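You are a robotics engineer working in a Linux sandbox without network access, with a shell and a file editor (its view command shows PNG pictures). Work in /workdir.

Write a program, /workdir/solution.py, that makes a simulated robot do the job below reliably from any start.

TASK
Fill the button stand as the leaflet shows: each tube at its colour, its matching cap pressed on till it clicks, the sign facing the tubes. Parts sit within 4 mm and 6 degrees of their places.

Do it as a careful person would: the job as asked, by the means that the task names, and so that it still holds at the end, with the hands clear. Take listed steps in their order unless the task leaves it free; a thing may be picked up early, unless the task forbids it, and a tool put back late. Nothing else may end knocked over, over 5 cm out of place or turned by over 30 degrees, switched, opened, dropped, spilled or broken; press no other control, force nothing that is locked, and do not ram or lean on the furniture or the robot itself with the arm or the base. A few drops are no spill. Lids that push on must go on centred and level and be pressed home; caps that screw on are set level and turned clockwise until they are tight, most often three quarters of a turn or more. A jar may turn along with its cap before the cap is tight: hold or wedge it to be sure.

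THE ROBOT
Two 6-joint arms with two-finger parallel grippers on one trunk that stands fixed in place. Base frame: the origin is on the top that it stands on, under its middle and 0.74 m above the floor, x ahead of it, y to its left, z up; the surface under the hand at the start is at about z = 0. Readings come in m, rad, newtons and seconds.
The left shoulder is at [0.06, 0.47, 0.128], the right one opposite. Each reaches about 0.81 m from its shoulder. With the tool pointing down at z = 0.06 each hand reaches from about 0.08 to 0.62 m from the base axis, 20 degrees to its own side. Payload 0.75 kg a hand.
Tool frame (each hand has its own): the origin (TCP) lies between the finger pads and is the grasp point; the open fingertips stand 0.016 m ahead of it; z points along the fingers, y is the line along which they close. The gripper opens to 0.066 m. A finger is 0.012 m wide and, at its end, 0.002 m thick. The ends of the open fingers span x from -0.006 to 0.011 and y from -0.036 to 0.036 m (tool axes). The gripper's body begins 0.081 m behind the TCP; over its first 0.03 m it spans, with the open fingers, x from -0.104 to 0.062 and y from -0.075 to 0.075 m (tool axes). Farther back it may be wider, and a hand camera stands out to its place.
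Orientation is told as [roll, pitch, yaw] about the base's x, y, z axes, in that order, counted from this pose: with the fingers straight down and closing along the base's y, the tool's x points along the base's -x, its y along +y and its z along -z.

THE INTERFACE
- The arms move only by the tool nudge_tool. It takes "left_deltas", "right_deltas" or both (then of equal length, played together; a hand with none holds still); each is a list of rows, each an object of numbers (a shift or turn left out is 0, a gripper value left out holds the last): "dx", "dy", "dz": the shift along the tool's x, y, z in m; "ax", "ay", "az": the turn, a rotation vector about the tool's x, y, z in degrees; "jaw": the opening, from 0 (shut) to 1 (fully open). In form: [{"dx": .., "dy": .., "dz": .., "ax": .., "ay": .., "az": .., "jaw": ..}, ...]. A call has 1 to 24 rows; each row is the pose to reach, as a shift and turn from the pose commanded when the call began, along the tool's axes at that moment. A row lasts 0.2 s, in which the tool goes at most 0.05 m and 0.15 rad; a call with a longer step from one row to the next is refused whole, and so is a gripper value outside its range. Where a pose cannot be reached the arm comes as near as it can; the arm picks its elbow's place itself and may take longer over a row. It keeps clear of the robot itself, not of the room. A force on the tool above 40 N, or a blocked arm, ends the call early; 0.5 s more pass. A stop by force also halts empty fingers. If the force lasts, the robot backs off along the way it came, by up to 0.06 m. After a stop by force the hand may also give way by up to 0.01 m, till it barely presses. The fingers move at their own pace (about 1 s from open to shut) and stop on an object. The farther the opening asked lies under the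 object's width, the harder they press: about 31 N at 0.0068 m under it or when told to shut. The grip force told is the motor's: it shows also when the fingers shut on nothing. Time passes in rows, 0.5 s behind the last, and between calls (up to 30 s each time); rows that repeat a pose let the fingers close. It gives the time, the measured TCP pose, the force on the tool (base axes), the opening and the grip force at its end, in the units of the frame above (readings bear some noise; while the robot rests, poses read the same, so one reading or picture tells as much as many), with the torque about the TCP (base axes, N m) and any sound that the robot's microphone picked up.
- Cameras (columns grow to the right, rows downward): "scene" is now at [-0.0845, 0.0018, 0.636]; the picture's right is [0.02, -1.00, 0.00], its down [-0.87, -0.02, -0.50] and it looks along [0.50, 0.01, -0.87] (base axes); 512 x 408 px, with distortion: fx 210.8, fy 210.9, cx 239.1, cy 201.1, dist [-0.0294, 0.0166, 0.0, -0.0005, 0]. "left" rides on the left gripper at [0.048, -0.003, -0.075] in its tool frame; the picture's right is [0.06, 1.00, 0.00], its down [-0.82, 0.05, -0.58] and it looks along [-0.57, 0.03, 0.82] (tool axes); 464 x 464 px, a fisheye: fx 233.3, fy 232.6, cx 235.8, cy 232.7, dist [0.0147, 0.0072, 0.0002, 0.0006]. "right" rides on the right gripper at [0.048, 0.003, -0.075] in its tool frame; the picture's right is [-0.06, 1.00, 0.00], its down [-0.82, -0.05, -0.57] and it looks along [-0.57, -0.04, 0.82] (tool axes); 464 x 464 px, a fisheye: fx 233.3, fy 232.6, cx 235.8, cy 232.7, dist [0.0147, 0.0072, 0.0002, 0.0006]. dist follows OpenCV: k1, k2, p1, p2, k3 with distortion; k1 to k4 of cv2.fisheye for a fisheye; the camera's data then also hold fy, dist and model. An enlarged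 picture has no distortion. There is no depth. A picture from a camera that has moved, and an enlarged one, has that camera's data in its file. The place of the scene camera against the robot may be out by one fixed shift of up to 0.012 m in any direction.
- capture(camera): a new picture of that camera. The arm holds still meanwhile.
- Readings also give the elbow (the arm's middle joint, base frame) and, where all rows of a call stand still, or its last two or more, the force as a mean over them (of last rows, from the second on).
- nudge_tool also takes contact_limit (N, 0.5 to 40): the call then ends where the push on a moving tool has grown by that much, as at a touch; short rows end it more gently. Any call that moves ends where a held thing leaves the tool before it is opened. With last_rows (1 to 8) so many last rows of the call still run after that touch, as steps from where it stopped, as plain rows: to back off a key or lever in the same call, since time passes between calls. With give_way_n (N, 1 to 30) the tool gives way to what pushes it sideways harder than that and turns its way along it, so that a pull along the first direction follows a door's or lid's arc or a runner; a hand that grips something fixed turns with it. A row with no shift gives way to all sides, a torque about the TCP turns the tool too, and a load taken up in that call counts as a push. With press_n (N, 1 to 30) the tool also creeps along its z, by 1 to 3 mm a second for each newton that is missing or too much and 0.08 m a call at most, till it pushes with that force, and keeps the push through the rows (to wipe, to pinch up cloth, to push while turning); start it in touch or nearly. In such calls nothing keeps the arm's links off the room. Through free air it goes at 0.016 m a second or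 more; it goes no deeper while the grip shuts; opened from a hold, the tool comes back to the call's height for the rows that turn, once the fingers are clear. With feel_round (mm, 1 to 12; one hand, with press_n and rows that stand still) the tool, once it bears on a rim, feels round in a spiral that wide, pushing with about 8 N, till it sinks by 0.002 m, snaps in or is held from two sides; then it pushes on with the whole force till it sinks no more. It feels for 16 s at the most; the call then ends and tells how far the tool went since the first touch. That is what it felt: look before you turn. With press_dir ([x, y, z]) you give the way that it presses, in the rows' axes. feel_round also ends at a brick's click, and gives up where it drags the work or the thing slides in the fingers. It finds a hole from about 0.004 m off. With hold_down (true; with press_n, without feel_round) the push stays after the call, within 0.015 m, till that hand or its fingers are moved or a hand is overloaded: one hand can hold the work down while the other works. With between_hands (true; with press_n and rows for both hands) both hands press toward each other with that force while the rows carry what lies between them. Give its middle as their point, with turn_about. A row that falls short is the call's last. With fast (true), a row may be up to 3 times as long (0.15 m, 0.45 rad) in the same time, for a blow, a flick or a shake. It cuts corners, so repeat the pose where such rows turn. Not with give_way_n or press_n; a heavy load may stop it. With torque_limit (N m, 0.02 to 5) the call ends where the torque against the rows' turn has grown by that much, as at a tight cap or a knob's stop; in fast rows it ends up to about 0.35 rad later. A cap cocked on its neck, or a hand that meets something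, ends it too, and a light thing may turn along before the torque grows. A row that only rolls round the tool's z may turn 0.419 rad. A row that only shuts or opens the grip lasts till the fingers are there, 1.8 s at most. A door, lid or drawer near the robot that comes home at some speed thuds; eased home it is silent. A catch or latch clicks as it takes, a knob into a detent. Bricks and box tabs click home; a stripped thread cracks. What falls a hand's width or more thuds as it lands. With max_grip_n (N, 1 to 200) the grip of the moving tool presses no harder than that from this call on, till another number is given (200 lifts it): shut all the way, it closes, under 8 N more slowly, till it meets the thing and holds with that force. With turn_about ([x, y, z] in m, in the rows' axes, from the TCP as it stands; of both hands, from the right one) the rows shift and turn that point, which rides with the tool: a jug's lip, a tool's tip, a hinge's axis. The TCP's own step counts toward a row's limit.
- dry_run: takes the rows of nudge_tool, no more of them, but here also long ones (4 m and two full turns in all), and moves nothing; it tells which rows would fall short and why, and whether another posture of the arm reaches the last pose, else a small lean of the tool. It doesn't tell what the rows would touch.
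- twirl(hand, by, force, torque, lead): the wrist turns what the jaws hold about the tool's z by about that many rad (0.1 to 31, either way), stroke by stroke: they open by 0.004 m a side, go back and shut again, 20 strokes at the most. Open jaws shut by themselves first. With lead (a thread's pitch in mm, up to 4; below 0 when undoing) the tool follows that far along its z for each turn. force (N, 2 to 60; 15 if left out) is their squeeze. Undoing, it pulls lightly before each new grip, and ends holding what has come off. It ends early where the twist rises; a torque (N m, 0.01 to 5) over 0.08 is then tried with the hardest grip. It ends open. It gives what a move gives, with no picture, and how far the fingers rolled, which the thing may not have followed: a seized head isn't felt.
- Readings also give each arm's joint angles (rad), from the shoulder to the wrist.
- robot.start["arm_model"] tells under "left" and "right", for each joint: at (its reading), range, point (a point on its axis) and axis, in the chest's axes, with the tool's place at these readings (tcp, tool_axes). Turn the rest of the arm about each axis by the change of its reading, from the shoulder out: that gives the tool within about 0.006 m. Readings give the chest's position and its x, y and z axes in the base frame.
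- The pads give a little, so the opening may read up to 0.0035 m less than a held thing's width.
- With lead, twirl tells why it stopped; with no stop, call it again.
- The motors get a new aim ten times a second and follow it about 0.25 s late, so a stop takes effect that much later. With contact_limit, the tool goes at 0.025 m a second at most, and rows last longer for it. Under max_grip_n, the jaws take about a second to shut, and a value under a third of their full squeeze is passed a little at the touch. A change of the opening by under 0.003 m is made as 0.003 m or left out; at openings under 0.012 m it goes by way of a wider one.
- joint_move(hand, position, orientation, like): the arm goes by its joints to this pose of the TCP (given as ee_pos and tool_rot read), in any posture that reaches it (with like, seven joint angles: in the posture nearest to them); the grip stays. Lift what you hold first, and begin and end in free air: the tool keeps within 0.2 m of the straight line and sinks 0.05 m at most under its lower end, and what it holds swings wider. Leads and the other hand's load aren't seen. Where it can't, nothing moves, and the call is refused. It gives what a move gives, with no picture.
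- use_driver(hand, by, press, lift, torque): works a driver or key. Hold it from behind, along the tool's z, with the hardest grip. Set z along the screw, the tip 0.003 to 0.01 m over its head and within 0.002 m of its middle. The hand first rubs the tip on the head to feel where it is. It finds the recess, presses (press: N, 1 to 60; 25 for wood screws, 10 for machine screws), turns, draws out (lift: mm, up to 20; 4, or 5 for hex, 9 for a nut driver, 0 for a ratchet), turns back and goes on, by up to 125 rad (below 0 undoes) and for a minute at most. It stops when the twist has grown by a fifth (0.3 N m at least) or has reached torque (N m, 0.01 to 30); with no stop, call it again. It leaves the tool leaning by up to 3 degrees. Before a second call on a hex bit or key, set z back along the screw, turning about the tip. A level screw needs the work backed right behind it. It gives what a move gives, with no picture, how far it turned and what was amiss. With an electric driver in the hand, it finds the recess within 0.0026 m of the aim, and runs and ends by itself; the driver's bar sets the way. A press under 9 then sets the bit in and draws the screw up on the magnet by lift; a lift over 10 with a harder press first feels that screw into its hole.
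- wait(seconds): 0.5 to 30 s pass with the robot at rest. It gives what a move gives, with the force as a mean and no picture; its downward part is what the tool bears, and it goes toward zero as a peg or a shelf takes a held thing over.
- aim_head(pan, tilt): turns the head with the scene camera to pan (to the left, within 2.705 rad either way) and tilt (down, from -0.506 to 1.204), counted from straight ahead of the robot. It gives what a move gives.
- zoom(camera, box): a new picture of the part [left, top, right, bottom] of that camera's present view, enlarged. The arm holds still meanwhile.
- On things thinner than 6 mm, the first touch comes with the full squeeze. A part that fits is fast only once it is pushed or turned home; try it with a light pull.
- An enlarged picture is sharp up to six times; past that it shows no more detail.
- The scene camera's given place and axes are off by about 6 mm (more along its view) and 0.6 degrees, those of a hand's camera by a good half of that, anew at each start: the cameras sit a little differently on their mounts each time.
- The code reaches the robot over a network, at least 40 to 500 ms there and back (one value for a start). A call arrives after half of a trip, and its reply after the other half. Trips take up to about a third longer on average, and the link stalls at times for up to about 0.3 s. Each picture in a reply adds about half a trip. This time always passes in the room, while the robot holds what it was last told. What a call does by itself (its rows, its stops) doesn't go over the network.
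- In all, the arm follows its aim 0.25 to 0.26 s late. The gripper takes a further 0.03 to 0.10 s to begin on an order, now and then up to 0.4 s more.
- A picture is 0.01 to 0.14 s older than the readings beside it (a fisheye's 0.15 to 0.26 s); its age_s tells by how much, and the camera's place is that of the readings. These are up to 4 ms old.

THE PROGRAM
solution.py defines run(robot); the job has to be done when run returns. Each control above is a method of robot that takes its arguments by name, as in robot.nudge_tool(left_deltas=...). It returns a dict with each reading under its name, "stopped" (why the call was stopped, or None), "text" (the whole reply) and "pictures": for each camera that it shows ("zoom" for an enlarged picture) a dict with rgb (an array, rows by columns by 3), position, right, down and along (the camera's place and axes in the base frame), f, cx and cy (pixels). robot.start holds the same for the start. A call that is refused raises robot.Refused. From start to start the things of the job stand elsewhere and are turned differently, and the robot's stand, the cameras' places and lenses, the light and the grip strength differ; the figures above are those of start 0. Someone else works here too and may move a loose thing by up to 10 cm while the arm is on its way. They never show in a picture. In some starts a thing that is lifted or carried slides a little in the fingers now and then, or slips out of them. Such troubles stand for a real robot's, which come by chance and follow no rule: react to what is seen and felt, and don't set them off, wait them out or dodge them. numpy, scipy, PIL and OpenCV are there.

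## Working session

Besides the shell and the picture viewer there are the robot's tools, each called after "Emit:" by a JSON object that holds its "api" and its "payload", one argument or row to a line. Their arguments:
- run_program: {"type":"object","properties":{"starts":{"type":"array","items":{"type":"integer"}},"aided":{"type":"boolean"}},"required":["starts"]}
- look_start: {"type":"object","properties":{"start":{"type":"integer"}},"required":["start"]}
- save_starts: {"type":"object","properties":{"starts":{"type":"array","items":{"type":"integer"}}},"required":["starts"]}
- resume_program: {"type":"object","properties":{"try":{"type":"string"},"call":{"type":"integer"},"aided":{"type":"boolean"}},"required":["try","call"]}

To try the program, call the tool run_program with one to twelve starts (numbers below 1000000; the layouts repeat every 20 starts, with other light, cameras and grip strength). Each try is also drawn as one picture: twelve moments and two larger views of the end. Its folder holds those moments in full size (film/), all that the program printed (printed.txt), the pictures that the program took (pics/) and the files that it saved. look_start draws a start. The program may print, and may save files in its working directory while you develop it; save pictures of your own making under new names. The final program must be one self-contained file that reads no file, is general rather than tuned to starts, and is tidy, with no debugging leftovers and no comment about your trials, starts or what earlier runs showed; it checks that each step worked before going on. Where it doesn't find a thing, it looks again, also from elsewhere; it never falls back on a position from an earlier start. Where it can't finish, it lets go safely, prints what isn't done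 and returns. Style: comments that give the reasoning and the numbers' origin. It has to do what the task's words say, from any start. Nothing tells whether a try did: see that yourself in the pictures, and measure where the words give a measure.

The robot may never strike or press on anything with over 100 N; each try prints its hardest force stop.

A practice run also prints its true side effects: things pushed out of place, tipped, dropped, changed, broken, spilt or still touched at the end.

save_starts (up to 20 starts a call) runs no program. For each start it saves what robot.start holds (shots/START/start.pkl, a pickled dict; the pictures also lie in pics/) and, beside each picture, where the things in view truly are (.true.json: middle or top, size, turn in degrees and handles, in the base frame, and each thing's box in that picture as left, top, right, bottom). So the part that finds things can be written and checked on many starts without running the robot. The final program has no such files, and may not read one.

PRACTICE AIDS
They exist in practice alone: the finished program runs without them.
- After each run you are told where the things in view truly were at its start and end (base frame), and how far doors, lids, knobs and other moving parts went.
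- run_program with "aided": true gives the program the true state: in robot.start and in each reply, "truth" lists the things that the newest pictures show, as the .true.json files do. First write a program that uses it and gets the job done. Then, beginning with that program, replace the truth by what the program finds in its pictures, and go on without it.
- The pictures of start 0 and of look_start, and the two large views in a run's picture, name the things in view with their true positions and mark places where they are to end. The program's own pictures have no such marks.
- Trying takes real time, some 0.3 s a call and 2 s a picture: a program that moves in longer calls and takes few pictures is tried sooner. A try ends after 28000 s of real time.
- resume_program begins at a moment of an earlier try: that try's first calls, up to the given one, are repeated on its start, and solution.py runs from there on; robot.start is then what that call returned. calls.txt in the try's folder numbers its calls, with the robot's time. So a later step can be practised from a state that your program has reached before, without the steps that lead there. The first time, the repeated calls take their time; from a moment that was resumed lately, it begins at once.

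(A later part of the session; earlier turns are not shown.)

```bash
cd /workdir; cat src/p1_base.py src/p2_fit.py
```

```text
from functools import cached_property

import cv2
import numpy as np
from scipy.ndimage import map_coordinates
from scipy.spatial.transform import Rotation

# ---------------------------------------------------------------- poses (4 x 4 matrices, singly or in stacks)

X, Y, Z = np.eye(3)
inv = np.linalg.inv


def length(v):
    return np.linalg.norm(v, axis=-1)


def unit(v):
    return v / np.maximum(length(v), 1e-12)[..., None]


def wrap(angle):
    return (angle + np.pi) % (2 * np.pi) - np.pi


def around(n):
    return np.arange(n) * 2 * np.pi / n


def radial(angles):
    return np.stack([np.cos(angles), np.sin(angles), np.zeros_like(angles)], -1)


def bearing(v):
    return np.arctan2(v[..., 1], v[..., 0])


def turn(axis, angle):
    return Rotation.from_rotvec(np.multiply.outer(angle, axis)).as_matrix()


def pose(position=(0, 0, 0), axes=np.eye(3)):
    T = np.zeros(np.broadcast_shapes(np.shape(position)[:-1], np.shape(axes)[:-2]) + (4, 4))
    T[..., :3, :3], T[..., :3, 3], T[..., 3, 3] = axes, position, 1
    return T


def twist(v):
    """The pose given by a shift v[:3] and a rotation vector v[3:]."""
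    v = np.asarray(v, float)
    return pose(v[..., :3], Rotation.from_rotvec(v[..., 3:]).as_matrix())


def untwist(T):
    return np.r_[T[:3, 3], Rotation.from_matrix(T[:3, :3]).as_rotvec()]


def raised(T, height):
    return pose(height * Z) @ T


def apply(T, points):
    points = np.asarray(points, float)
    shift = T[..., :3, 3] if points.ndim == 1 else T[..., None, :3, 3]
    return points @ np.swapaxes(T[..., :3, :3], -1, -2) + shift


def turns_at(height, angles):
    return pose(height * Z, turn(Z, angles))


def nudged(T, x, about):
    """The pose T, moved by the twist x of the frame about."""
    return about @ twist(x) @ inv(about) @ T


def upright(T, height):
    """The level pose at that height with the place and the turn that T has, seen from above."""
    return pose([*T[:2, 3], height], turn(Z, bearing(T[:3, 1]) - np.pi / 2))


def tumbles(T):
    """By how many quarter turns the pose has tipped over."""
    return round(np.arccos(np.clip(T[2, 2], -1, 1)) / (np.pi / 2))


# ---------------------------------------------------------------- pictures

COLOURS = ("red", "yellow", "green", "blue")
LABELS = RED, YELLOW, GREEN, BLUE, WOOD, SHADE, HOLLOW, BLACK, BOARD, GREY = range(10)
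# The first five labels' colours, as multiples of the grey table's.
TINT = np.array([[1.23, 0.44, 0.41], [1.46, 1.27, 0.38], [0.44, 0.93, 0.53], [0.40, 0.66, 1.16], [1.22, 0.95, 0.64]])
# Through a tube's wall the buttons look pale: their red, green and blue over the mean of the three.
PASTEL = np.array([[1.168, 0.920, 0.912], [1.140, 1.039, 0.821], [0.970, 1.068, 0.962], [0.931, 0.961, 1.108]])
LUMA = np.ones(3)


def classify(rgb):
    """Labels each pixel. Hues: red 2, wood 32, yellow 48, green 132, the sign's board 155, blue 220 degrees.

    The bounds on brightness are low, since the hand shades what it is near. In bright light the red channel clips,
    and wood takes on yellow's hue; but its green exceeds its blue by 0.4 at most, yellow's by 0.5 or more.
    """
    h, s, v = np.moveaxis(cv2.cvtColor(rgb, cv2.COLOR_RGB2HSV), -1, 0)
    labels = np.full(h.shape, GREY, np.uint8)
    labels[v < 0.36] = BLACK
    woody = (h > 16) & (h <= np.where(v > 0.95, 70, 42)) & (s > 0.24)
    labels[woody & (v > 0.16)] = HOLLOW
    labels[woody & (v > 0.45)] = SHADE
    labels[woody & (v > 0.72)] = WOOD
    labels[(h > 105) & (h < 190) & (s > 0.22) & (v > 0.1) & (v <= 0.5)] = BOARD
    labels[((h < 13) | (h > 345)) & (s > 0.42) & (v > 0.25)] = RED
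    labels[(h > 42) & (h < 70) & ((s > 0.48) | (rgb[..., 1] - rgb[..., 2] > 0.45)) & (v > 0.4)] = YELLOW
    labels[(h > 105) & (((h < 148) & (s > 0.32) & (v > 0.5)) | ((h < 141) & (s > 0.45) & (v > 0.22)))] = GREEN
    labels[(h > 205) & (h < 238) & (s > 0.42) & (v > 0.28)] = BLUE
    return labels


class Picture:
    """A camera's picture with its lens model; T is the camera's pose in the base frame.

    The colours are divided by the table's (white), which takes out the camera's brightness and cast.
    """

    def __init__(self, data, white=None):
        axes = np.array([data["right"], data["down"], data["along"]], float).T
        self.T = pose(data["position"], Rotation.from_matrix(axes).as_matrix())
        self.f = np.array([data["f"], data.get("fy", data["f"])])
        self.c = np.array([data["cx"], data["cy"]])
        self.fisheye = data.get("model") == "fisheye"
        self.k = np.array(data.get("dist", np.zeros(5)), float)
        raw = np.asarray(data["rgb"], np.float32)
        self.size = np.array(raw.shape[1::-1])
        self.white = self.table_colour(raw) if white is None else white
        self.rgb = cv2.GaussianBlur(raw / self.white.astype(np.float32), (0, 0), 0.7)
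        self.labels, self.pale = classify(self.rgb), self.rgb.min(-1)
        # Most of any picture is plain, so the median colour change over two pixels is the camera's grain.
        change = np.sqrt(sum(np.sum(cv2.Sobel(self.rgb, -1, *d, scale=0.25) ** 2, -1) for d in ((1, 0), (0, 1))))
        self.grain = float(np.median(change))
        self.busy = cv2.GaussianBlur(np.clip((change - 1.5 * self.grain) / 0.015, 0, 1), (0, 0), 1.5)

    def likeness(self, tints):
        """For each tint, how like it each pixel is, whatever its brightness: from 0, as for the table, to 1."""
        rgb = cv2.GaussianBlur(self.rgb, (0, 0), 1.5)
        shares, tints = rgb / (rgb.mean(-1, keepdims=True) + 1e-3), tints / tints.mean(1, keepdims=True)
        return [np.maximum(0, 1 - length(shares - tint) / length(tint - 1)) for tint in tints]

    @cached_property
    def pastel(self):
        return [likeness * (self.pale > 0.3) for likeness in self.likeness(PASTEL)]

    @cached_property
    def vivid(self):
        return [(likeness > 0.4) & (self.labels != GREY) for likeness in self.likeness(TINT[:4])]

    @staticmethod
    def table_colour(raw):
        px = raw[::3, ::3].reshape(-1, 3)
        top = px.max(1)
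        grey = px[(top > 60) & (top - px.min(1) < 0.22 * top)]
        return np.median(grey, axis=0) if len(grey) > 200 else np.full(3, 140.0)

    def pixels(self, q):
        """Where points given in the camera's own frame show in the picture (OpenCV's two lens models)."""
        k = self.k
        if self.fisheye:
            r = np.maximum(np.hypot(q[..., 0], q[..., 1]), 1e-9)
            t = np.arctan2(r, q[..., 2])
            t2 = t * t
            bent = t * (1 + t2 * (k[0] + t2 * (k[1] + t2 * (k[2] + t2 * k[3]))))
            return q[..., :2] * (bent / r)[..., None] * self.f + self.c
        depth = np.maximum(q[..., 2], 1e-4)
        x, y = q[..., 0] / depth, q[..., 1] / depth
        r2 = x * x + y * y
        gain = 1 + r2 * (k[0] + r2 * (k[1] + r2 * k[4]))
        return np.stack([x * gain + 2 * k[2] * x * y + k[3] * (r2 + 2 * x * x),
                         y * gain + 2 * k[3] * x * y + k[2] * (r2 + 2 * y * y)], -1) * self.f + self.c

    def project(self, points):
        return self.pixels(apply(inv(self.T), points))

    def shows(self, uv, margin=0):
        return np.all((uv >= margin) & (uv <= self.size - 1 - margin), axis=-1)

    def sample(self, uv):
        at = [uv[..., 1], uv[..., 0]]
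        return np.stack([map_coordinates(self.rgb[..., c], at, order=1, mode="nearest") for c in range(3)], -1)

    def look_up(self, table, uv, outside):
        u, v = np.moveaxis(np.clip(np.rint(uv), 0, self.size - 1).astype(int), -1, 0)
        return np.where(self.shows(uv), table[v, u], outside)

    def label_at(self, uv):
        """The label of each pixel; outside the picture BLACK, the arms' colour, which says nothing."""
        return self.look_up(self.labels, uv, BLACK)

    def score(self, T, points, gains):
        """Sums the gains of the labels under the points, given in the frame(s) T of the camera's frame."""
        table = np.zeros(len(LABELS))
        table[list(gains)] = list(gains.values())
        return table[self.label_at(self.pixels(apply(T, np.reshape(points, (-1, 3)))))].sum(-1)

    def total(self, table, T, points, outside=0):
        return self.look_up(table, self.pixels(apply(T, np.reshape(points, (-1, 3)))), outside).sum(-1)

    def paler(self, T, inside, outside, floor=0):
        """Counts the points inside that are clearly paler than their partners outside, and than the floor."""
        a, b = (self.look_up(self.pale, self.pixels(apply(T, points)), np.nan) for points in (inside, outside))
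        return np.nansum(np.clip((a - np.maximum(b, floor)) / 0.12, 0, 1), -1)

    def whiter(self, T, inside, outside):
        return self.paler(T, inside, outside, 0.95)

# ---------------------------------------------------------------- laying models of things over pictures

def label_set(*labels):
    return np.isin(LABELS, labels)


ANY = label_set(*LABELS)
OUTLINE = np.zeros(3)  # in place of a colour step: the outermost edge, whichever way its step goes


class Edges:
    """Points on a thing's visible edges, in its own frame.

    Each has the edge's direction, the way out of the face that it bounds, and its looks: the colour step
    expected across it (inside minus outside) and the labels allowed on its two sides. Points that lie under the
    height floor of the base frame count as hidden. Outlines count only in a search as narrow as outline_reach.
    """

    def __init__(self, floor=-np.inf):
        self.parts, self.floor, self.outline_reach = [], floor, np.inf

    def add(self, points, along, outward, step, inside=ANY, outside=ANY):
        self.parts.append([np.broadcast_to(a, (len(points), np.shape(a)[-1]))
                           for a in (points, along, outward, unit(step), inside, outside)])

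    def line(self, a, b, outward, spacing, *looks):
        a, b = np.array(a, float), np.array(b, float)
        n = max(2, int(length(b - a) / spacing))
        self.add(a + (b - a) * ((np.arange(n) + 1.0) / (n + 1))[:, None], unit(b - a), outward, *looks)

    def rectangle(self, centre, a, b, spacing, *looks):
        """The rectangle that reaches from the centre by the vectors a and b, either way."""
        for out, along in ((a, b), (-a, b), (b, a), (-b, a)):
            self.line(centre + out - along, centre + out + along, unit(out), spacing, *looks)

    def arc(self, centre, radius, outward, *looks):
        self.add(centre + radius * outward, np.cross(Z, outward), outward, *looks)

    def cylinder(self, eye, radius, bottom, top, *looks):
        """The outline of a cylinder about z: the far edge of an end that shows, the near edge of one that doesn't."""
        out = radial(around(48))
        near = out @ eye > radius
        for z, way in ((bottom, -Z), (top, Z)):
            if (eye - z * Z) @ way > 0:
                self.arc(z * Z, radius, out[~near], *looks)
            else:
                self.add(z * Z + radius * out[near], np.cross(Z, out[near]), way + out[near], *looks)
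        if near.any() and top - bottom > 0.01:
            for side in radial(bearing(eye) + np.array([-1, 1]) * np.arccos(radius / length(eye[:2]))):
                self.line(radius * side + bottom * Z, radius * side + top * Z, side, 0.003, *looks)

    def keep(self, mask):
        self.parts = [[column[mask] for column in self.arrays()]]

    def arrays(self):
        return [np.concatenate(column) for column in zip(*self.parts)]


def match_edges(pic, T, edges, reach):
    """Seeks each edge point up to reach pixels across its edge; T is the model's pose in the camera's frame.

    Gives the points that were found, their pixels, the directions across, and how many were in view.
    """
    points, along, outward, step, inside, outside = edges.arrays()
    uv, ahead, out = (pic.pixels(apply(T, points + 1e-4 * d)) for d in (0, along, outward))
    tangent = unit(ahead - uv)
    normal = tangent[:, ::-1] * [1, -1]
    normal *= np.sign(np.sum((out - uv) * normal, 1))[:, None]
    offsets = np.arange(-reach - 1.5, reach + 1.6, 0.5)
    grid = uv[:, None] + offsets[:, None] * normal[:, None]
    signed = step.any(1)[:, None]
    stride = tangent * np.where(signed, 0.7, 1.4)  # faint outlines are averaged over a longer stretch
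    profile = np.mean([pic.sample(grid + k * stride[:, None]) for k in range(-2, 3)], 0)
    change, offsets, grid = profile[:, :-4] - profile[:, 4:], offsets[2:-2], grid[:, 2:-2]
    drop = np.where(signed, np.einsum("nkc,nc->nk", change, step), length(change))
    rows = np.arange(len(uv))
    floor = np.where(signed, 0.035, max(0.016, 1.5 * pic.grain))
    fit = (inside[rows[:, None], pic.label_at(grid - 2.5 * normal[:, None])]
           & outside[rows[:, None], pic.label_at(grid + 2.5 * normal[:, None])] & (drop > floor))
    fit[:, 1:-1] &= (drop[:, 1:-1] >= drop[:, :-2]) & (drop[:, 1:-1] > drop[:, 2:])
    fit &= signed | (reach <= edges.outline_reach)
    fit[:, [0, -1]] = False
    merit = fit * np.where(signed, drop * np.exp(-0.5 * (offsets / reach) ** 2),
                           np.minimum(drop, 2.2 * floor) * (2 + offsets / reach))
    best = np.clip(merit.argmax(1), 1, len(offsets) - 2)
    a, b, c = (drop[rows, best + k] for k in (-1, 0, 1))
    shift = offsets[best] + 0.25 * (a - c) / np.minimum(a - 2 * b + c, -1e-6)  # the top of a parabola
    seen = pic.shows(uv, 4) & (apply(T, points)[:, 2] > 0.01) & (apply(pic.T @ T, points)[:, 2] > edges.floor)
    found = seen & fit.any(1)
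    return points[found], (uv + shift[:, None] * normal)[found], normal[found], seen.sum()


class Fit:
    """Finds unknowns x (before the pictures: zero, with covariance cov) that lay models' edges on the pictures'.

    Each view is (picture, edges_of, place): place(x) is the model's pose in the camera's frame, and edges_of(eye)
    gives the edges that show from the eye's position in the model's frame. False matches get little weight.
    """

    def __init__(self, views, cov, start, reaches=(6, 4, 2.5, 2)):
        prior, x = inv(cov), np.array(start, float)
        for reach in reaches:
            self.matches = [match_edges(pic, place(x), edges_of(inv(place(x))[:3, 3]), reach)
                            for pic, edges_of, place in views]

            def misses(x):
                return np.concatenate([np.sum((pic.pixels(apply(place(x), points)) - uv) * normal, 1)
                                       for (pic, _, place), (points, uv, normal, _) in zip(views, self.matches)])

            for scale in (0.6, 0.4, 0.3):
                r = misses(x)
                J = np.stack([(misses(x + 1e-6 * e) - r) / 1e-6 for e in np.eye(len(x))], 1)
                weight = 1 / (1 + (r / (scale * reach)) ** 2) ** 2
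                information = J.T @ (J * weight[:, None]) + prior
                x = x - np.linalg.solve(information, J.T @ (weight * r) + prior @ x)
        self.x, self.cov = x, inv(information)
        self.hits = int(np.sum(np.abs(misses(x)) < 1))
        self.share = self.hits / max(1, sum(match[3] for match in self.matches))


def best_fit(views, cov, merit, enough, other_starts=()):
    """A fit from the best guess by merit. If it finds under that share of the edges, other starts are tried too."""
    fit = Fit(views, cov, search(merit, cov))
    for start in (np.zeros(len(cov)), *other_starts):
        if fit.share < enough:
            fit = max(fit, Fit(views, cov, start), key=lambda fit: fit.hits)
    return fit


def search(merit, cov, rounds=7, n=300):
    """Coarse alignment: draws unknowns by their covariance, then again and again round the best of them."""
    rng = np.random.default_rng(0)
    prior, mean, spread = inv(cov), np.zeros(len(cov)), 2 * cov
    for k in range(rounds):
        x = rng.multivariate_normal(mean, spread, 4 * n if k == 0 else n)
        x[0] = mean
        best = x[np.argsort(0.5 * np.einsum("ni,ij,nj->n", x, prior, x) - merit(x))[:n // 10]]
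        mean, spread = best[:8].mean(0), 1.2 * np.cov(best.T)
    return best[0]


def doubts(mm, degrees):
    """The covariance of a twist whose shifts and turns are each uncertain by that much."""
    return np.diag(np.maximum(np.r_[np.multiply(mm, 0.001), np.radians(degrees)], 1e-5) ** 2)
```

```bash
cd /workdir; cat src/p3_things.py
```

```text
# ---------------------------------------------------------------- the things (all sizes measured in the pictures)

DOWN = np.diag([-1.0, 1.0, -1.0])
PAD = 0.004 * X  # the middle of a fingertip lies this far off the TCP


def attitude(heading, tilt):
    """Tool axes with the fingers down, leaning out by tilt toward heading, and closing across that heading."""
    return turn(Z, heading) @ turn(Y, -tilt) @ DOWN


def pinch(point, heading, tilt, depth):
    """A thing's pose in the tool frame when its point lies between the pads, that far behind the fingertips."""
    return inv(pose(point, attitude(heading, tilt)) @ pose((depth - 0.016) * Z - PAD))


def box_skin(low, high, spacing):
    axes = [np.linspace(a, b, int(np.ceil((b - a) / spacing)) + 1) for a, b in zip(low, high)]
    points = np.stack(np.meshgrid(*axes), -1).reshape(-1, 3)
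    return points[np.any(np.isclose(points, low) | np.isclose(points, high), axis=1)]


class Solid:
    """A box, or a cylinder about z, that stands on the origin of T and reaches by half along x and y."""

    def __init__(self, T, half, height, is_round=False):
        self.T, self.is_round = T @ pose(height / 2 * Z), is_round
        self.half = np.r_[half, height / 2]

    def distance(self, points):
        q = np.abs(apply(inv(self.T), points))
        if self.is_round:
            q[..., 0], q[..., 1] = np.hypot(q[..., 0], q[..., 1]), 0
        q -= self.half
        return length(np.maximum(q, 0)) + np.minimum(q.max(-1), 0)


class Thing:
    """T is its pose in the base frame. merit(pic, T) tells roughly how well a picture shows it at the poses T
    of the camera's frame, and edges(eye) what an exact fit goes by."""

    T = None
    pivot = np.zeros(3)
    least_hits, least_share = 40, 0

    def align(self, pictures, T, cov, about=None, other_starts=(), share=0):
        """The pose near T at which the pictures show it, or None. T is uncertain by cov in the frame about, which
        is a level one at the thing's pivot unless it is given. At least that share of its edges has to be found."""
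        if about is None:
            about = upright(T @ pose(self.pivot), apply(T, self.pivot)[2])
        views = [(pic, self.edges, lambda x, eye=inv(pic.T): eye @ nudged(T, x, about)) for pic in pictures]
        fit = best_fit(views, cov, lambda x: sum(self.merit(pic, place(x)) for pic, _, place in views), 0.55, other_starts)
        shown = all(self.shows(pic, place(fit.x)) for pic, _, place in views)
        if not shown or fit.hits < self.least_hits or fit.share < max(share, self.least_share):
            return None
        return nudged(T, fit.x, about)

    def shows(self, pic, T):
        return True


class Stand(Thing):
    """Its frame lies in the middle of its top, x along the row of holes, y toward the slot."""

    name, least_hits, least_share = "stand", 50, 0.42
    HALF, HEIGHT = np.array([0.125, 0.055]), 0.040
    HOLES, HOLE_RADIUS, HOLE_DEPTH = np.array([[x, -0.012, 0] for x in (-0.087, -0.029, 0.029, 0.087)]), 0.018, 0.026
    MARKS, MARK_HALF = HOLES * X - 0.043 * Y, (0.017 * X, 0.007 * Y)
    SLOT, SLOT_HALF = 0.0385 * Y, (0.0708 * X, 0.0032 * Y)
    SURROUND = box_skin([-0.14, -0.07, 0], [0.14, 0.07, 0], 1)

    def __init__(self):
        self.colours = None  # of the marks, along x
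        self.filled = {}  # for each colour that has its tube: how high the top button stands over the hole

    def hole(self, colour):
        return self.HOLES[self.colours.index(colour)]

    def in_sight(self, points, eye):
        """Which points of the top aren't hidden from the eye by the tubes."""
        way, free = eye - points, np.ones(len(points), bool)
        for colour, height in self.filled.items():
            to_hole = (self.hole(colour) - points)[:, :2]
            along = np.clip(np.sum(to_hole * way[:, :2], 1) / np.sum(way[:, :2] ** 2, 1), 0, height / max(eye[2], height))
            free &= length(along[:, None] * way[:, :2] - to_hole) > Cap.RADIUS + 0.001
        return free

    def solids(self):
        return [Solid(raised(self.T, -self.HEIGHT), self.HALF, self.HEIGHT)]

    def edges(self, eye):
        edges, wood = Edges(), label_set(WOOD, SHADE)
        for hole, mark, colour in zip(self.HOLES, self.MARKS, self.colours):
            edges.arc(hole, self.HOLE_RADIUS, radial(around(32)), -LUMA, label_set(HOLLOW, SHADE, WOOD), wood)
            edges.rectangle(mark, *self.MARK_HALF, 0.003, TINT[colour] - TINT[WOOD], label_set(colour), wood)
        edges.rectangle(self.SLOT, *self.SLOT_HALF, 0.004, -LUMA, wood | label_set(HOLLOW, BLACK), wood)
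        a, b = self.HALF[0] * X, self.HALF[1] * Y
        for out, along in ((a, b), (-a, b), (b, a), (-b, a)):
            if (eye - out) @ unit(out) < -0.005:  # the far edges stand against the table, the near ones against a dim side
                edges.line(out - along, out + along, unit(out), 0.005, X - Z, wood, label_set(GREY))
            elif (eye - out) @ unit(out) > 0.1 * eye[2]:
                edges.line(out - along, out + along, unit(out), 0.005, LUMA, wood, label_set(WOOD, SHADE, HOLLOW))
        edges.keep(self.in_sight(edges.arrays()[0], eye))
        return edges

    def merit(self, pic, T):
        cross = np.array([[0, 0, 0], X, -X, Y, -Y])
        wood = [[x, y, 0] for x in np.linspace(-0.116, 0.116, 9) for y in (0.018, 0.05)]
        wood += [[x, y, 0] for x in np.linspace(-0.116, 0.116, 5) for y in (-0.012, -0.046)]
        beyond = [[x, y, 0] for x in np.linspace(-0.11, 0.11, 5) for y in (-0.066, 0.066)]
        beyond += [[x, y, 0] for x in (-0.137, 0.137) for y in (-0.04, 0, 0.04)]
        merit = pic.score(T, wood, {WOOD: 1, SHADE: 0.2, GREY: -1.5}) + pic.score(T, beyond, {WOOD: -0.7})
        merit += pic.score(T, self.SLOT + np.linspace(-0.06, 0.06, 5)[:, None] * X, {HOLLOW: 0.5, SHADE: 0.5, GREY: -0.5})
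        for hole, mark, colour in zip(self.HOLES, self.MARKS, self.colours or [None] * 4):
            gains = dict.fromkeys(range(4) if colour is None else [colour], 2)
            if colour in self.filled:
                merit += pic.score(T, hole + self.filled[colour] * Z + 0.009 * cross, gains)
                merit += pic.score(T, mark + cross * [0.012, 0.004, 0], {colour: 1})
            else:
                merit += pic.score(T, hole + 0.011 * cross, {HOLLOW: 1, SHADE: 1, WOOD: -0.3, GREY: -0.5})
                merit += pic.score(T, mark + cross * [0.012, 0.004, 0], {**gains, GREY: -0.5})
        return merit


class Leaflet(Thing):
    """Only an obstacle: a white board that leans back. Its frame lies in the middle of its foot, y to the back."""

    name, least_merit = "leaflet", 18
    HALF, SLANT = 0.21, pose(axes=turn(X, np.radians(-28)))

    def solids(self):
        return [Solid(self.T @ self.SLANT @ pose(0.03 * Y), (self.HALF, 0.03), 0.30),
                Solid(self.T @ pose(0.13 * Y), (self.HALF, 0.065), 0.12)]

    def merit(self, pic, T):
        def border(by):
            return ([[x, 0, -by] for x in np.linspace(-0.2, 0.2, 24)]
                    + [[side * (self.HALF + by), 0, z] for side in (-1, 1) for z in np.linspace(0.01, 0.28, 14)])

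        return sum(pic.whiter(T @ self.SLANT, border(-by), border(2 * by)) for by in (0.005, 0.012)) / 2


class Part(Thing):
    """A thing to be put in. WIDTH lies between the fingers, which open by GAPE more to take it. The hand looks
    at it from RISE above the grip. It goes SEAT deep into its place, which is first seen from ENTRY above.
    In the fingers it may turn by about SWAY degrees about the tool's axes, and by any of PIVOTS after a knock."""

    SWAY, PIVOTS = (0.75, 1.5, 0.75), (-12, -7.5, -4, 4, 7.5, 12)
    done, berths = False, pose()[None]  # the ways in which it can be in its place, home or not

    @property
    def least_opening(self):
        return min(0.7 * self.WIDTH, self.WIDTH - 0.0035)

    def certainty(self, pictures, T):
        """From 1 up, a fit at T can be trusted."""
        return 1

    def surest(self, pictures, fits):
        """The most certain of the poses that were found, or None if none can be trusted."""
        certainty, T = best_of((0 if T is None else self.certainty(pictures, T), T) for T in fits)
        return T if certainty >= 1 else None


class RoundPart(Part):
    """A tube or a cap. Its frame lies in the middle of its underside, and a coloured button shows on top.

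    One that has fallen lies on its side, with its x axis straight down, or upside down.
    """

    BUTTON, GAPE = 0.0125, 0.022
    clicked = True  # a tube needs no click
    turns = turns_at(0, around(24))

    def __init__(self, colour):
        self.colour, self.name = colour, f"{COLOURS[colour]} {type(self).__name__.lower()}"
        self.shades = (GREEN, BOARD) if colour == GREEN else (colour,)  # in shadow, green is as dark as the sign's board
        self.pivot = self.TOP * Z
        lying = turns_at(self.RADIUS, around(12)) @ pose(axes=turn(Y, np.pi / 2)) @ pose(-self.HEIGHT / 2 * Z)
        upturned = pose(self.HEIGHT * Z, turn(Y, np.pi))[None]
        self.rests = [pose()[None], lying, upturned][:self.RESTS]  # the ways it can rest on the table, by their tumbles

    def solids(self):
        return [Solid(self.T, (self.RADIUS, self.RADIUS), self.HEIGHT, True)]

    def skin(self):
        return np.concatenate([self.RADIUS * radial(around(10)) + z * Z for z in np.arange(0, self.HEIGHT, 0.018)])

    def middle(self, T):
        return apply(T, self.HEIGHT / 2 * Z)

    def doubt(self, T, mm, height):
        return doubts([mm, mm, height], [0.5, 0.5, 1.5 * mm * (tumbles(T) == 1)])

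    def grips(self, T):
        """Poses in the tool frame for taking it at T, and their costs.

        For an upright one, a tilted hand reaches farther but sees the top less well. A fallen one is best taken so
        that the hand can tip it back by a quarter turn, and set it down so without touching the table.
        """
        if not tumbles(T):
            tilts = np.radians([4, 11, 18, 24, 29])
            return np.array([pinch(self.GRIP * Z, 0, tilt, self.DEPTH) for tilt in tilts]), 6 * (tilts - 0.15) ** 2
        grips = np.array([pinch(z * Z, 0, tilt, 0.7 * self.DEPTH) for z in self.FALLEN_GRIPS for tilt in around(72)])
        tools = self.rests[tumbles(T) - 1][0] @ self.turns @ inv(grips)[:, None]
        return grips, np.minimum(table_costs(tools).min(1), 4) + 10 * np.repeat(self.GRIP - np.array(self.FALLEN_GRIPS), 72)

    def is_handy(self, held):
        """Whether the hand's camera sees the top and the way down, as it does with the grips for an upright one."""
        return -0.1 < np.arctan2(-held[0, 2], -held[2, 2]) < 0.65

    def ring(self, pic, T, radius, gains):
        return pic.score(T, self.TOP * Z + radius * radial(around(12)), gains)

    def button_merit(self, pic, T):
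        return sum(self.ring(pic, T, radius, {self.colour: gain})
                   for radius, gain in ((0.006, 0.5), (0.0105, 0.5), (0.015, -0.4), (0.02, -0.2)))

    def white_ring(self, pic, T):
        out = radial(around(12))
        return pic.whiter(T, 0.016 * out + (self.TOP - 0.003) * Z, 0.026 * out + (self.TOP - 0.003) * Z)

    def end_merit(self, pic, T):
        """Which end is which: the button shows if the top is toward the camera, and never near the underside."""
        facing = np.clip(4 * unit(inv(T)[..., :3, 3] - self.HEIGHT / 2 * Z)[..., 2], -1, 1)
        top, *bottom = (pic.total(pic.vivid[self.colour], T, z * Z + 0.006 * radial(around(12)))
                        for z in (self.TOP, -0.013, -0.005, 0.003))
        return facing * np.where(facing > 0, top - 5, np.max(bottom, 0)) / 2

    def shows(self, pic, T):
        """In the hand's shadow a fallen cap is no paler than the table, so its edges alone have to do."""
        if tumbles(pic.T @ T):
            return isinstance(self, Cap) or self.merit(pic, T[None])[0] > 0.6 * self.least_merit
        return self.ring(pic, T, 0.008, dict.fromkeys(self.shades, 1)) >= 4


class Tube(RoundPart):
    RADIUS, BORE, HEIGHT, TOP = 0.016, 0.015, 0.090, 0.0855
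    WIDTH, GRIP, DEPTH, RISE, SEAT, ENTRY = 0.032, 0.070, 0.014, 0.052, Stand.HOLE_DEPTH, 0.108
    RESTS, FALLEN_GRIPS, FALLEN_SHARE = 2, (0.069, 0.048), 0.33
    least_merit, sure_merit = 12, 14

    def edges(self, eye):
        edges, out, colour = Edges(), radial(around(48)), label_set(self.colour)
        edges.cylinder(eye, self.RADIUS, 0, self.HEIGHT, OUTLINE, ~label_set(HOLLOW, BLACK))
        if eye[2] > self.HEIGHT:
            # The rim is paler than what shows through the mouth, most of all in the channel that the colour lacks.
            edges.arc(self.HEIGHT * Z, self.BORE, out, -np.eye(3)[TINT[self.colour].argmin()])
            # The top button may lie a millimetre off the axis, so only a few points of its far edge count.
            far = out[::3][out[::3] @ unit(eye * [1, 1, 0]) < -0.2]
            edges.arc(self.TOP * Z, self.BUTTON, far, TINT[self.colour] - 1, colour, ~colour)
        return edges

    def clues(self, pic):
        return pic.pastel[self.colour] > 0.5

    def merit(self, pic, T):
        """The stack of buttons makes the clear tube busy with edges, against plain table or wood."""
        if tumbles(pic.T @ T[0]):
            return self.lying_merit(pic, T)
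        edges = Edges()
        edges.cylinder(inv(T[0])[:3, 3], self.RADIUS, 0, self.HEIGHT, OUTLINE)
        points, _, outward = edges.arrays()[:3]
        return self.button_merit(pic, T) + sum(gain * pic.total(pic.busy, T, points + offset * unit(outward), 0.3)
                                               for offset, gain in ((-0.004, 0.1), (-0.0005, 0.2), (0.0015, -0.2), (0.004, -0.1)))

    def lying_merit(self, pic, T):
        """A pastel band, with none beside it and beyond its ends."""
        band = [[0, y, z] for y in (-0.009, 0, 0.009) for z in np.linspace(0.004, 0.083, 9)]
        beside = [[0, y, z] for y in (-0.026, -0.018, 0.018, 0.026) for z in np.linspace(0.004, 0.083, 5)]
        beside += [[0, y, z] for y in (-0.006, 0.006) for z in (-0.016, -0.008, 0.095, 0.103)]
        pastel = pic.pastel[self.colour]
        return pic.total(pastel, T, band) - pic.total(pastel, T, beside) + self.end_merit(pic, T)

    def far_merit(self, pic, T):
        """From afar an upright tube is a button without a white ring, with a pastel stack under it."""
        return (self.button_merit(pic, T) - 0.5 * self.white_ring(pic, T)
                + pic.total(pic.pastel[self.colour], T, np.linspace(0.012, 0.047, 8)[:, None] * Z))


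class Cap(RoundPart):
    RADIUS, BORE, BODY, HEIGHT, TOP = 0.019, 0.0162, 0.016, 0.0194, 0.0194
    WIDTH, GRIP, DEPTH, RISE, SEAT, ENTRY = 0.038, 0.0105, 0.007, 0.04, 0.014, 0.065
    RESTS, FALLEN_GRIPS, FALLEN_SHARE = 3, (0.0095,), 0.55
    SWAY = (0.15, 3, 0.15)
    least_hits, least_merit, sure_merit, clicked = 25, 13, 17, False

    def edges(self, eye):
        edges, colour = Edges(), label_set(*self.shades)
        edges.cylinder(eye, self.RADIUS, 0, self.BODY, OUTLINE)
        if eye[2] > self.BODY:  # the button, whose edges are rounded, leads the fit: the shadow can pass for the outline
            edges.cylinder(eye, self.BUTTON, self.BODY + 0.001, self.TOP - 0.0004, TINT[self.colour] - 1.3, colour, ~colour)
            edges.outline_reach = 2
        if eye[2] < 0:
            edges.arc(0 * Z, self.BORE, radial(around(48)), -LUMA)
        return edges

    def clues(self, pic):
        """Where a fallen one may be: within its radius of something white."""
        return cv2.distanceTransform(np.uint8(pic.pale < 1.15), cv2.DIST_L2, 3) < self.RADIUS * pic.f[0] / pic.T[2, 3]

    def merit(self, pic, T):
        return (self.button_merit, self.lying_merit, self.upturned_merit)[tumbles(pic.T @ T[0])](pic, T)

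    def lying_merit(self, pic, T):
        """The top of its wall is a well lit strip, paler than its ends and the table."""
        arc = self.RADIUS * radial(np.pi + np.linspace(-0.9, 0.9, 7))
        strip = sum(pic.paler(T, arc + inside * Z, arc + outside * Z, 0.8)
                    for inside, outside in ((0.002, -0.003), (0.005, -0.008), (0.014, 0.019), (0.011, 0.024)))
        return 0.55 * strip + self.end_merit(pic, T)

    def upturned_merit(self, pic, T):
        """Its rim is a pale ring, with no colour in it."""
        out = radial(around(20))
        rim = np.minimum(*(pic.paler(T, 0.0176 * out, radius * out, 0.8) for radius in (0.0135, 0.023)))
        return rim + pic.score(T, 0.006 * out, dict.fromkeys((RED, YELLOW, GREEN, BLUE, HOLLOW, BLACK, BOARD), -0.5))

    def far_merit(self, pic, T):
        return self.button_merit(pic, T) + 0.5 * self.white_ring(pic, T)


class Sign(Part):
    """A dark green board with wooden edges. Its frame lies in the middle of its lower edge; the print faces -y."""

    name, least_merit = "sign", 20
    HALF, HEIGHT, IN_HOLDER = 0.070, 0.160, 0.005
    WIDTH, GRIP, GAPE, RISE, SEAT, ENTRY = 0.004, 0.142, 0.03, 0.045, 0.026, 0.05
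    CORNERS, SURROUND = (-HALF * X, HALF * X), box_skin([-0.085, -0.015, -0.02], [0.085, 0.015, 0.19], 1)
    SWAY = (0.75, 7, 0.75)  # it hangs in the pads as on a hinge
    turns, rests, pivot = pose()[None], [turns_at(0, around(12))], 0.1 * Z
    # Home, or with one corner on the slot's bottom and the lower edge on the slot's other end.
    berths = np.array([pose(), *(pose([-0.012 * side, 0, 0.0135], turn(Y, 0.19 * side)) for side in (-1, 1))])

    def solids(self):
        return [Solid(self.T, (self.HALF, self.WIDTH / 2), self.HEIGHT)]

    def skin(self):
        return box_skin([-self.HALF, -0.002, 0], [self.HALF, 0.002, self.HEIGHT], 0.018)

    def doubt(self, T, mm, height):
        return doubts([mm, mm, height], [0.5, 0.5, 2])

    def tipped(self, T, side, degrees, inward, height):
        """The pose T, tipped about the lower corner on that side (-1 or 1), which is moved inward and up."""
        corner = side * self.HALF * X
        return T @ pose(corner + [-side * inward, 0, height], turn(Y, side * np.radians(degrees))) @ pose(-corner)

    def grips(self, T):
        """Poses in the tool frame, and their costs. The hand takes the top edge, best near the middle, where the
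        board's weight doesn't twist it in the pads. It may lean along the board to reach farther."""
        grips, costs = [], []
        for heading in (0, np.pi):
            for tilt in np.radians(np.arange(-10, 71, 10)):
                for x in np.linspace(-0.056, 0.056, 9):
                    held = pinch(x * radial(heading) + self.GRIP * Z, heading, tilt, 0.009)
                    gap = Solid(held, (self.HALF, 0.08), self.HEIGHT).distance(BODY).min()
                    if gap > 0.012:
                        grips.append(held)
                        costs.append(300 * x**2 + 0.3 * tilt**2 + strain(gap, 0.025))
        return np.array(grips), np.array(costs)

    def certainty(self, pictures, T):
        """Seen edge on, a tipped board looks like a level one. So one picture of its face has to show its top and
        its sides, by more points than the grain of wood matches by chance."""
        best = 0
        for pic in pictures:
            eye = apply(inv(T), pic.T[:3, 3])
            if abs(unit(eye - self.pivot)[1]) > 0.3:
                x, _, z = match_edges(pic, inv(pic.T) @ T, self.edges(eye), 1.5)[0].T
                best = max(best, min(np.isclose(z, self.HEIGHT).sum() / 12, np.isclose(abs(x), self.HALF).sum() / 20))
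        return best

    def face_merit(self, pic, T, inside, outside):
        front, back = (pic.score(T, inside, gains) - pic.score(T, outside, gains)
                       for gains in ({BOARD: 1}, {SHADE: 1, HOLLOW: 1, WOOD: 0.6}))
        return np.where(inv(T)[..., 1, 3] < 0, front, back)

    def far_merit(self, pic, T):
        """Its face's colour along its lower half and up its sides, clear of the lettering, and not round it."""
        xs, zs = np.linspace(-0.064, 0.064, 7), np.linspace(0.034, 0.153, 7)
        board = [[x, 0, z] for x in xs for z in zs if z < 0.08 or z > 0.15 or abs(x) > 0.06]
        beyond = [[x, 0, z] for x in (-0.077, 0.077) for z in zs] + [[x, 0, z] for x in xs for z in (0.168, -0.008)]
        return self.face_merit(pic, T, board, beyond)

    def edges(self, eye):
        """The outline of its wooden sides that are toward the eye, and of its green face if that is."""
        edges, wood, middle = Edges(Stand.HEIGHT), label_set(WOOD, SHADE, HOLLOW), self.HEIGHT / 2 * Z
        a, b, thick = self.HALF * X, self.HEIGHT / 2 * Z, self.WIDTH / 2 * Y
        facing = np.sign(eye[1]) if abs(eye[1]) > 0.012 else 0
        if facing < 0:
            edges.rectangle(middle - thick, a, b, 0.004, -LUMA, label_set(BOARD), ~label_set(BOARD, BLACK))
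        for out, along in ((a, b), (-a, b), (b, a), (-b, a)):
            ends, shown = middle + out + np.array([-along, along]), (eye - middle - out) @ out > 0
            step = 0.6 * TINT[WOOD] - 1
            if out is b and shown:  # unlike the dim sides, the top is well lit, unless the hand shades it
                step = X - Z if facing else TINT[WOOD] - 0.75
            if not shown:
                if facing > 0:
                    edges.line(*(ends + thick), unit(out), 0.004, step, wood)
                continue
            for side in {-1, 1} - {facing}:
                edges.line(*(ends + side * thick), side * Y, 0.003, step, wood)
            for end, way in zip(ends, (-along, along)):
                if (eye - end) @ way < 0:
                    edges.line(end - thick, end + thick, unit(way), 0.0008, OUTLINE, wood)
                elif out is b:
                    edges.line(end - thick, end + thick, unit(way), 0.0008, LUMA, wood, wood)
        return edges

    def merit(self, pic, T):
        """Seen edge on, it is a wooden strip, whose top is better lit than its end. Else its face's border counts."""
        def border(way):
            return [point for by in way * np.array([0.0015, 0.004, 0.012]) for s in np.linspace(-1, 1, 9)
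                    for point in ([0.06 * s, 0, self.HEIGHT + by], *([side * (self.HALF + by), 0, 0.095 + 0.055 * s] for side in (-1, 1)))]

        near = np.sign(inv(T[0])[0, 3]) * X
        corner, wood = self.HALF * near + self.HEIGHT * Z, {WOOD: 1, SHADE: 1, HOLLOW: 1}
        steps = np.linspace(0.002, 0.138, 18)[:, None]
        strip = np.concatenate([corner - steps * near, corner - 1.14 * steps * Z])
        merit = pic.score(T, strip, wood) - 0.25 * sum(pic.score(T, strip + y * Y, wood) for y in (-0.008, -0.004, 0.004, 0.008))
        steps = np.array([[0.001], [0.002], [0.004], [0.007], [0.011]])
        merit += pic.paler(T, corner - steps * near, corner - steps * Z)
        return merit + self.far_merit(pic, T) + self.face_merit(pic, T, border(-1), border(1)) / 2
```

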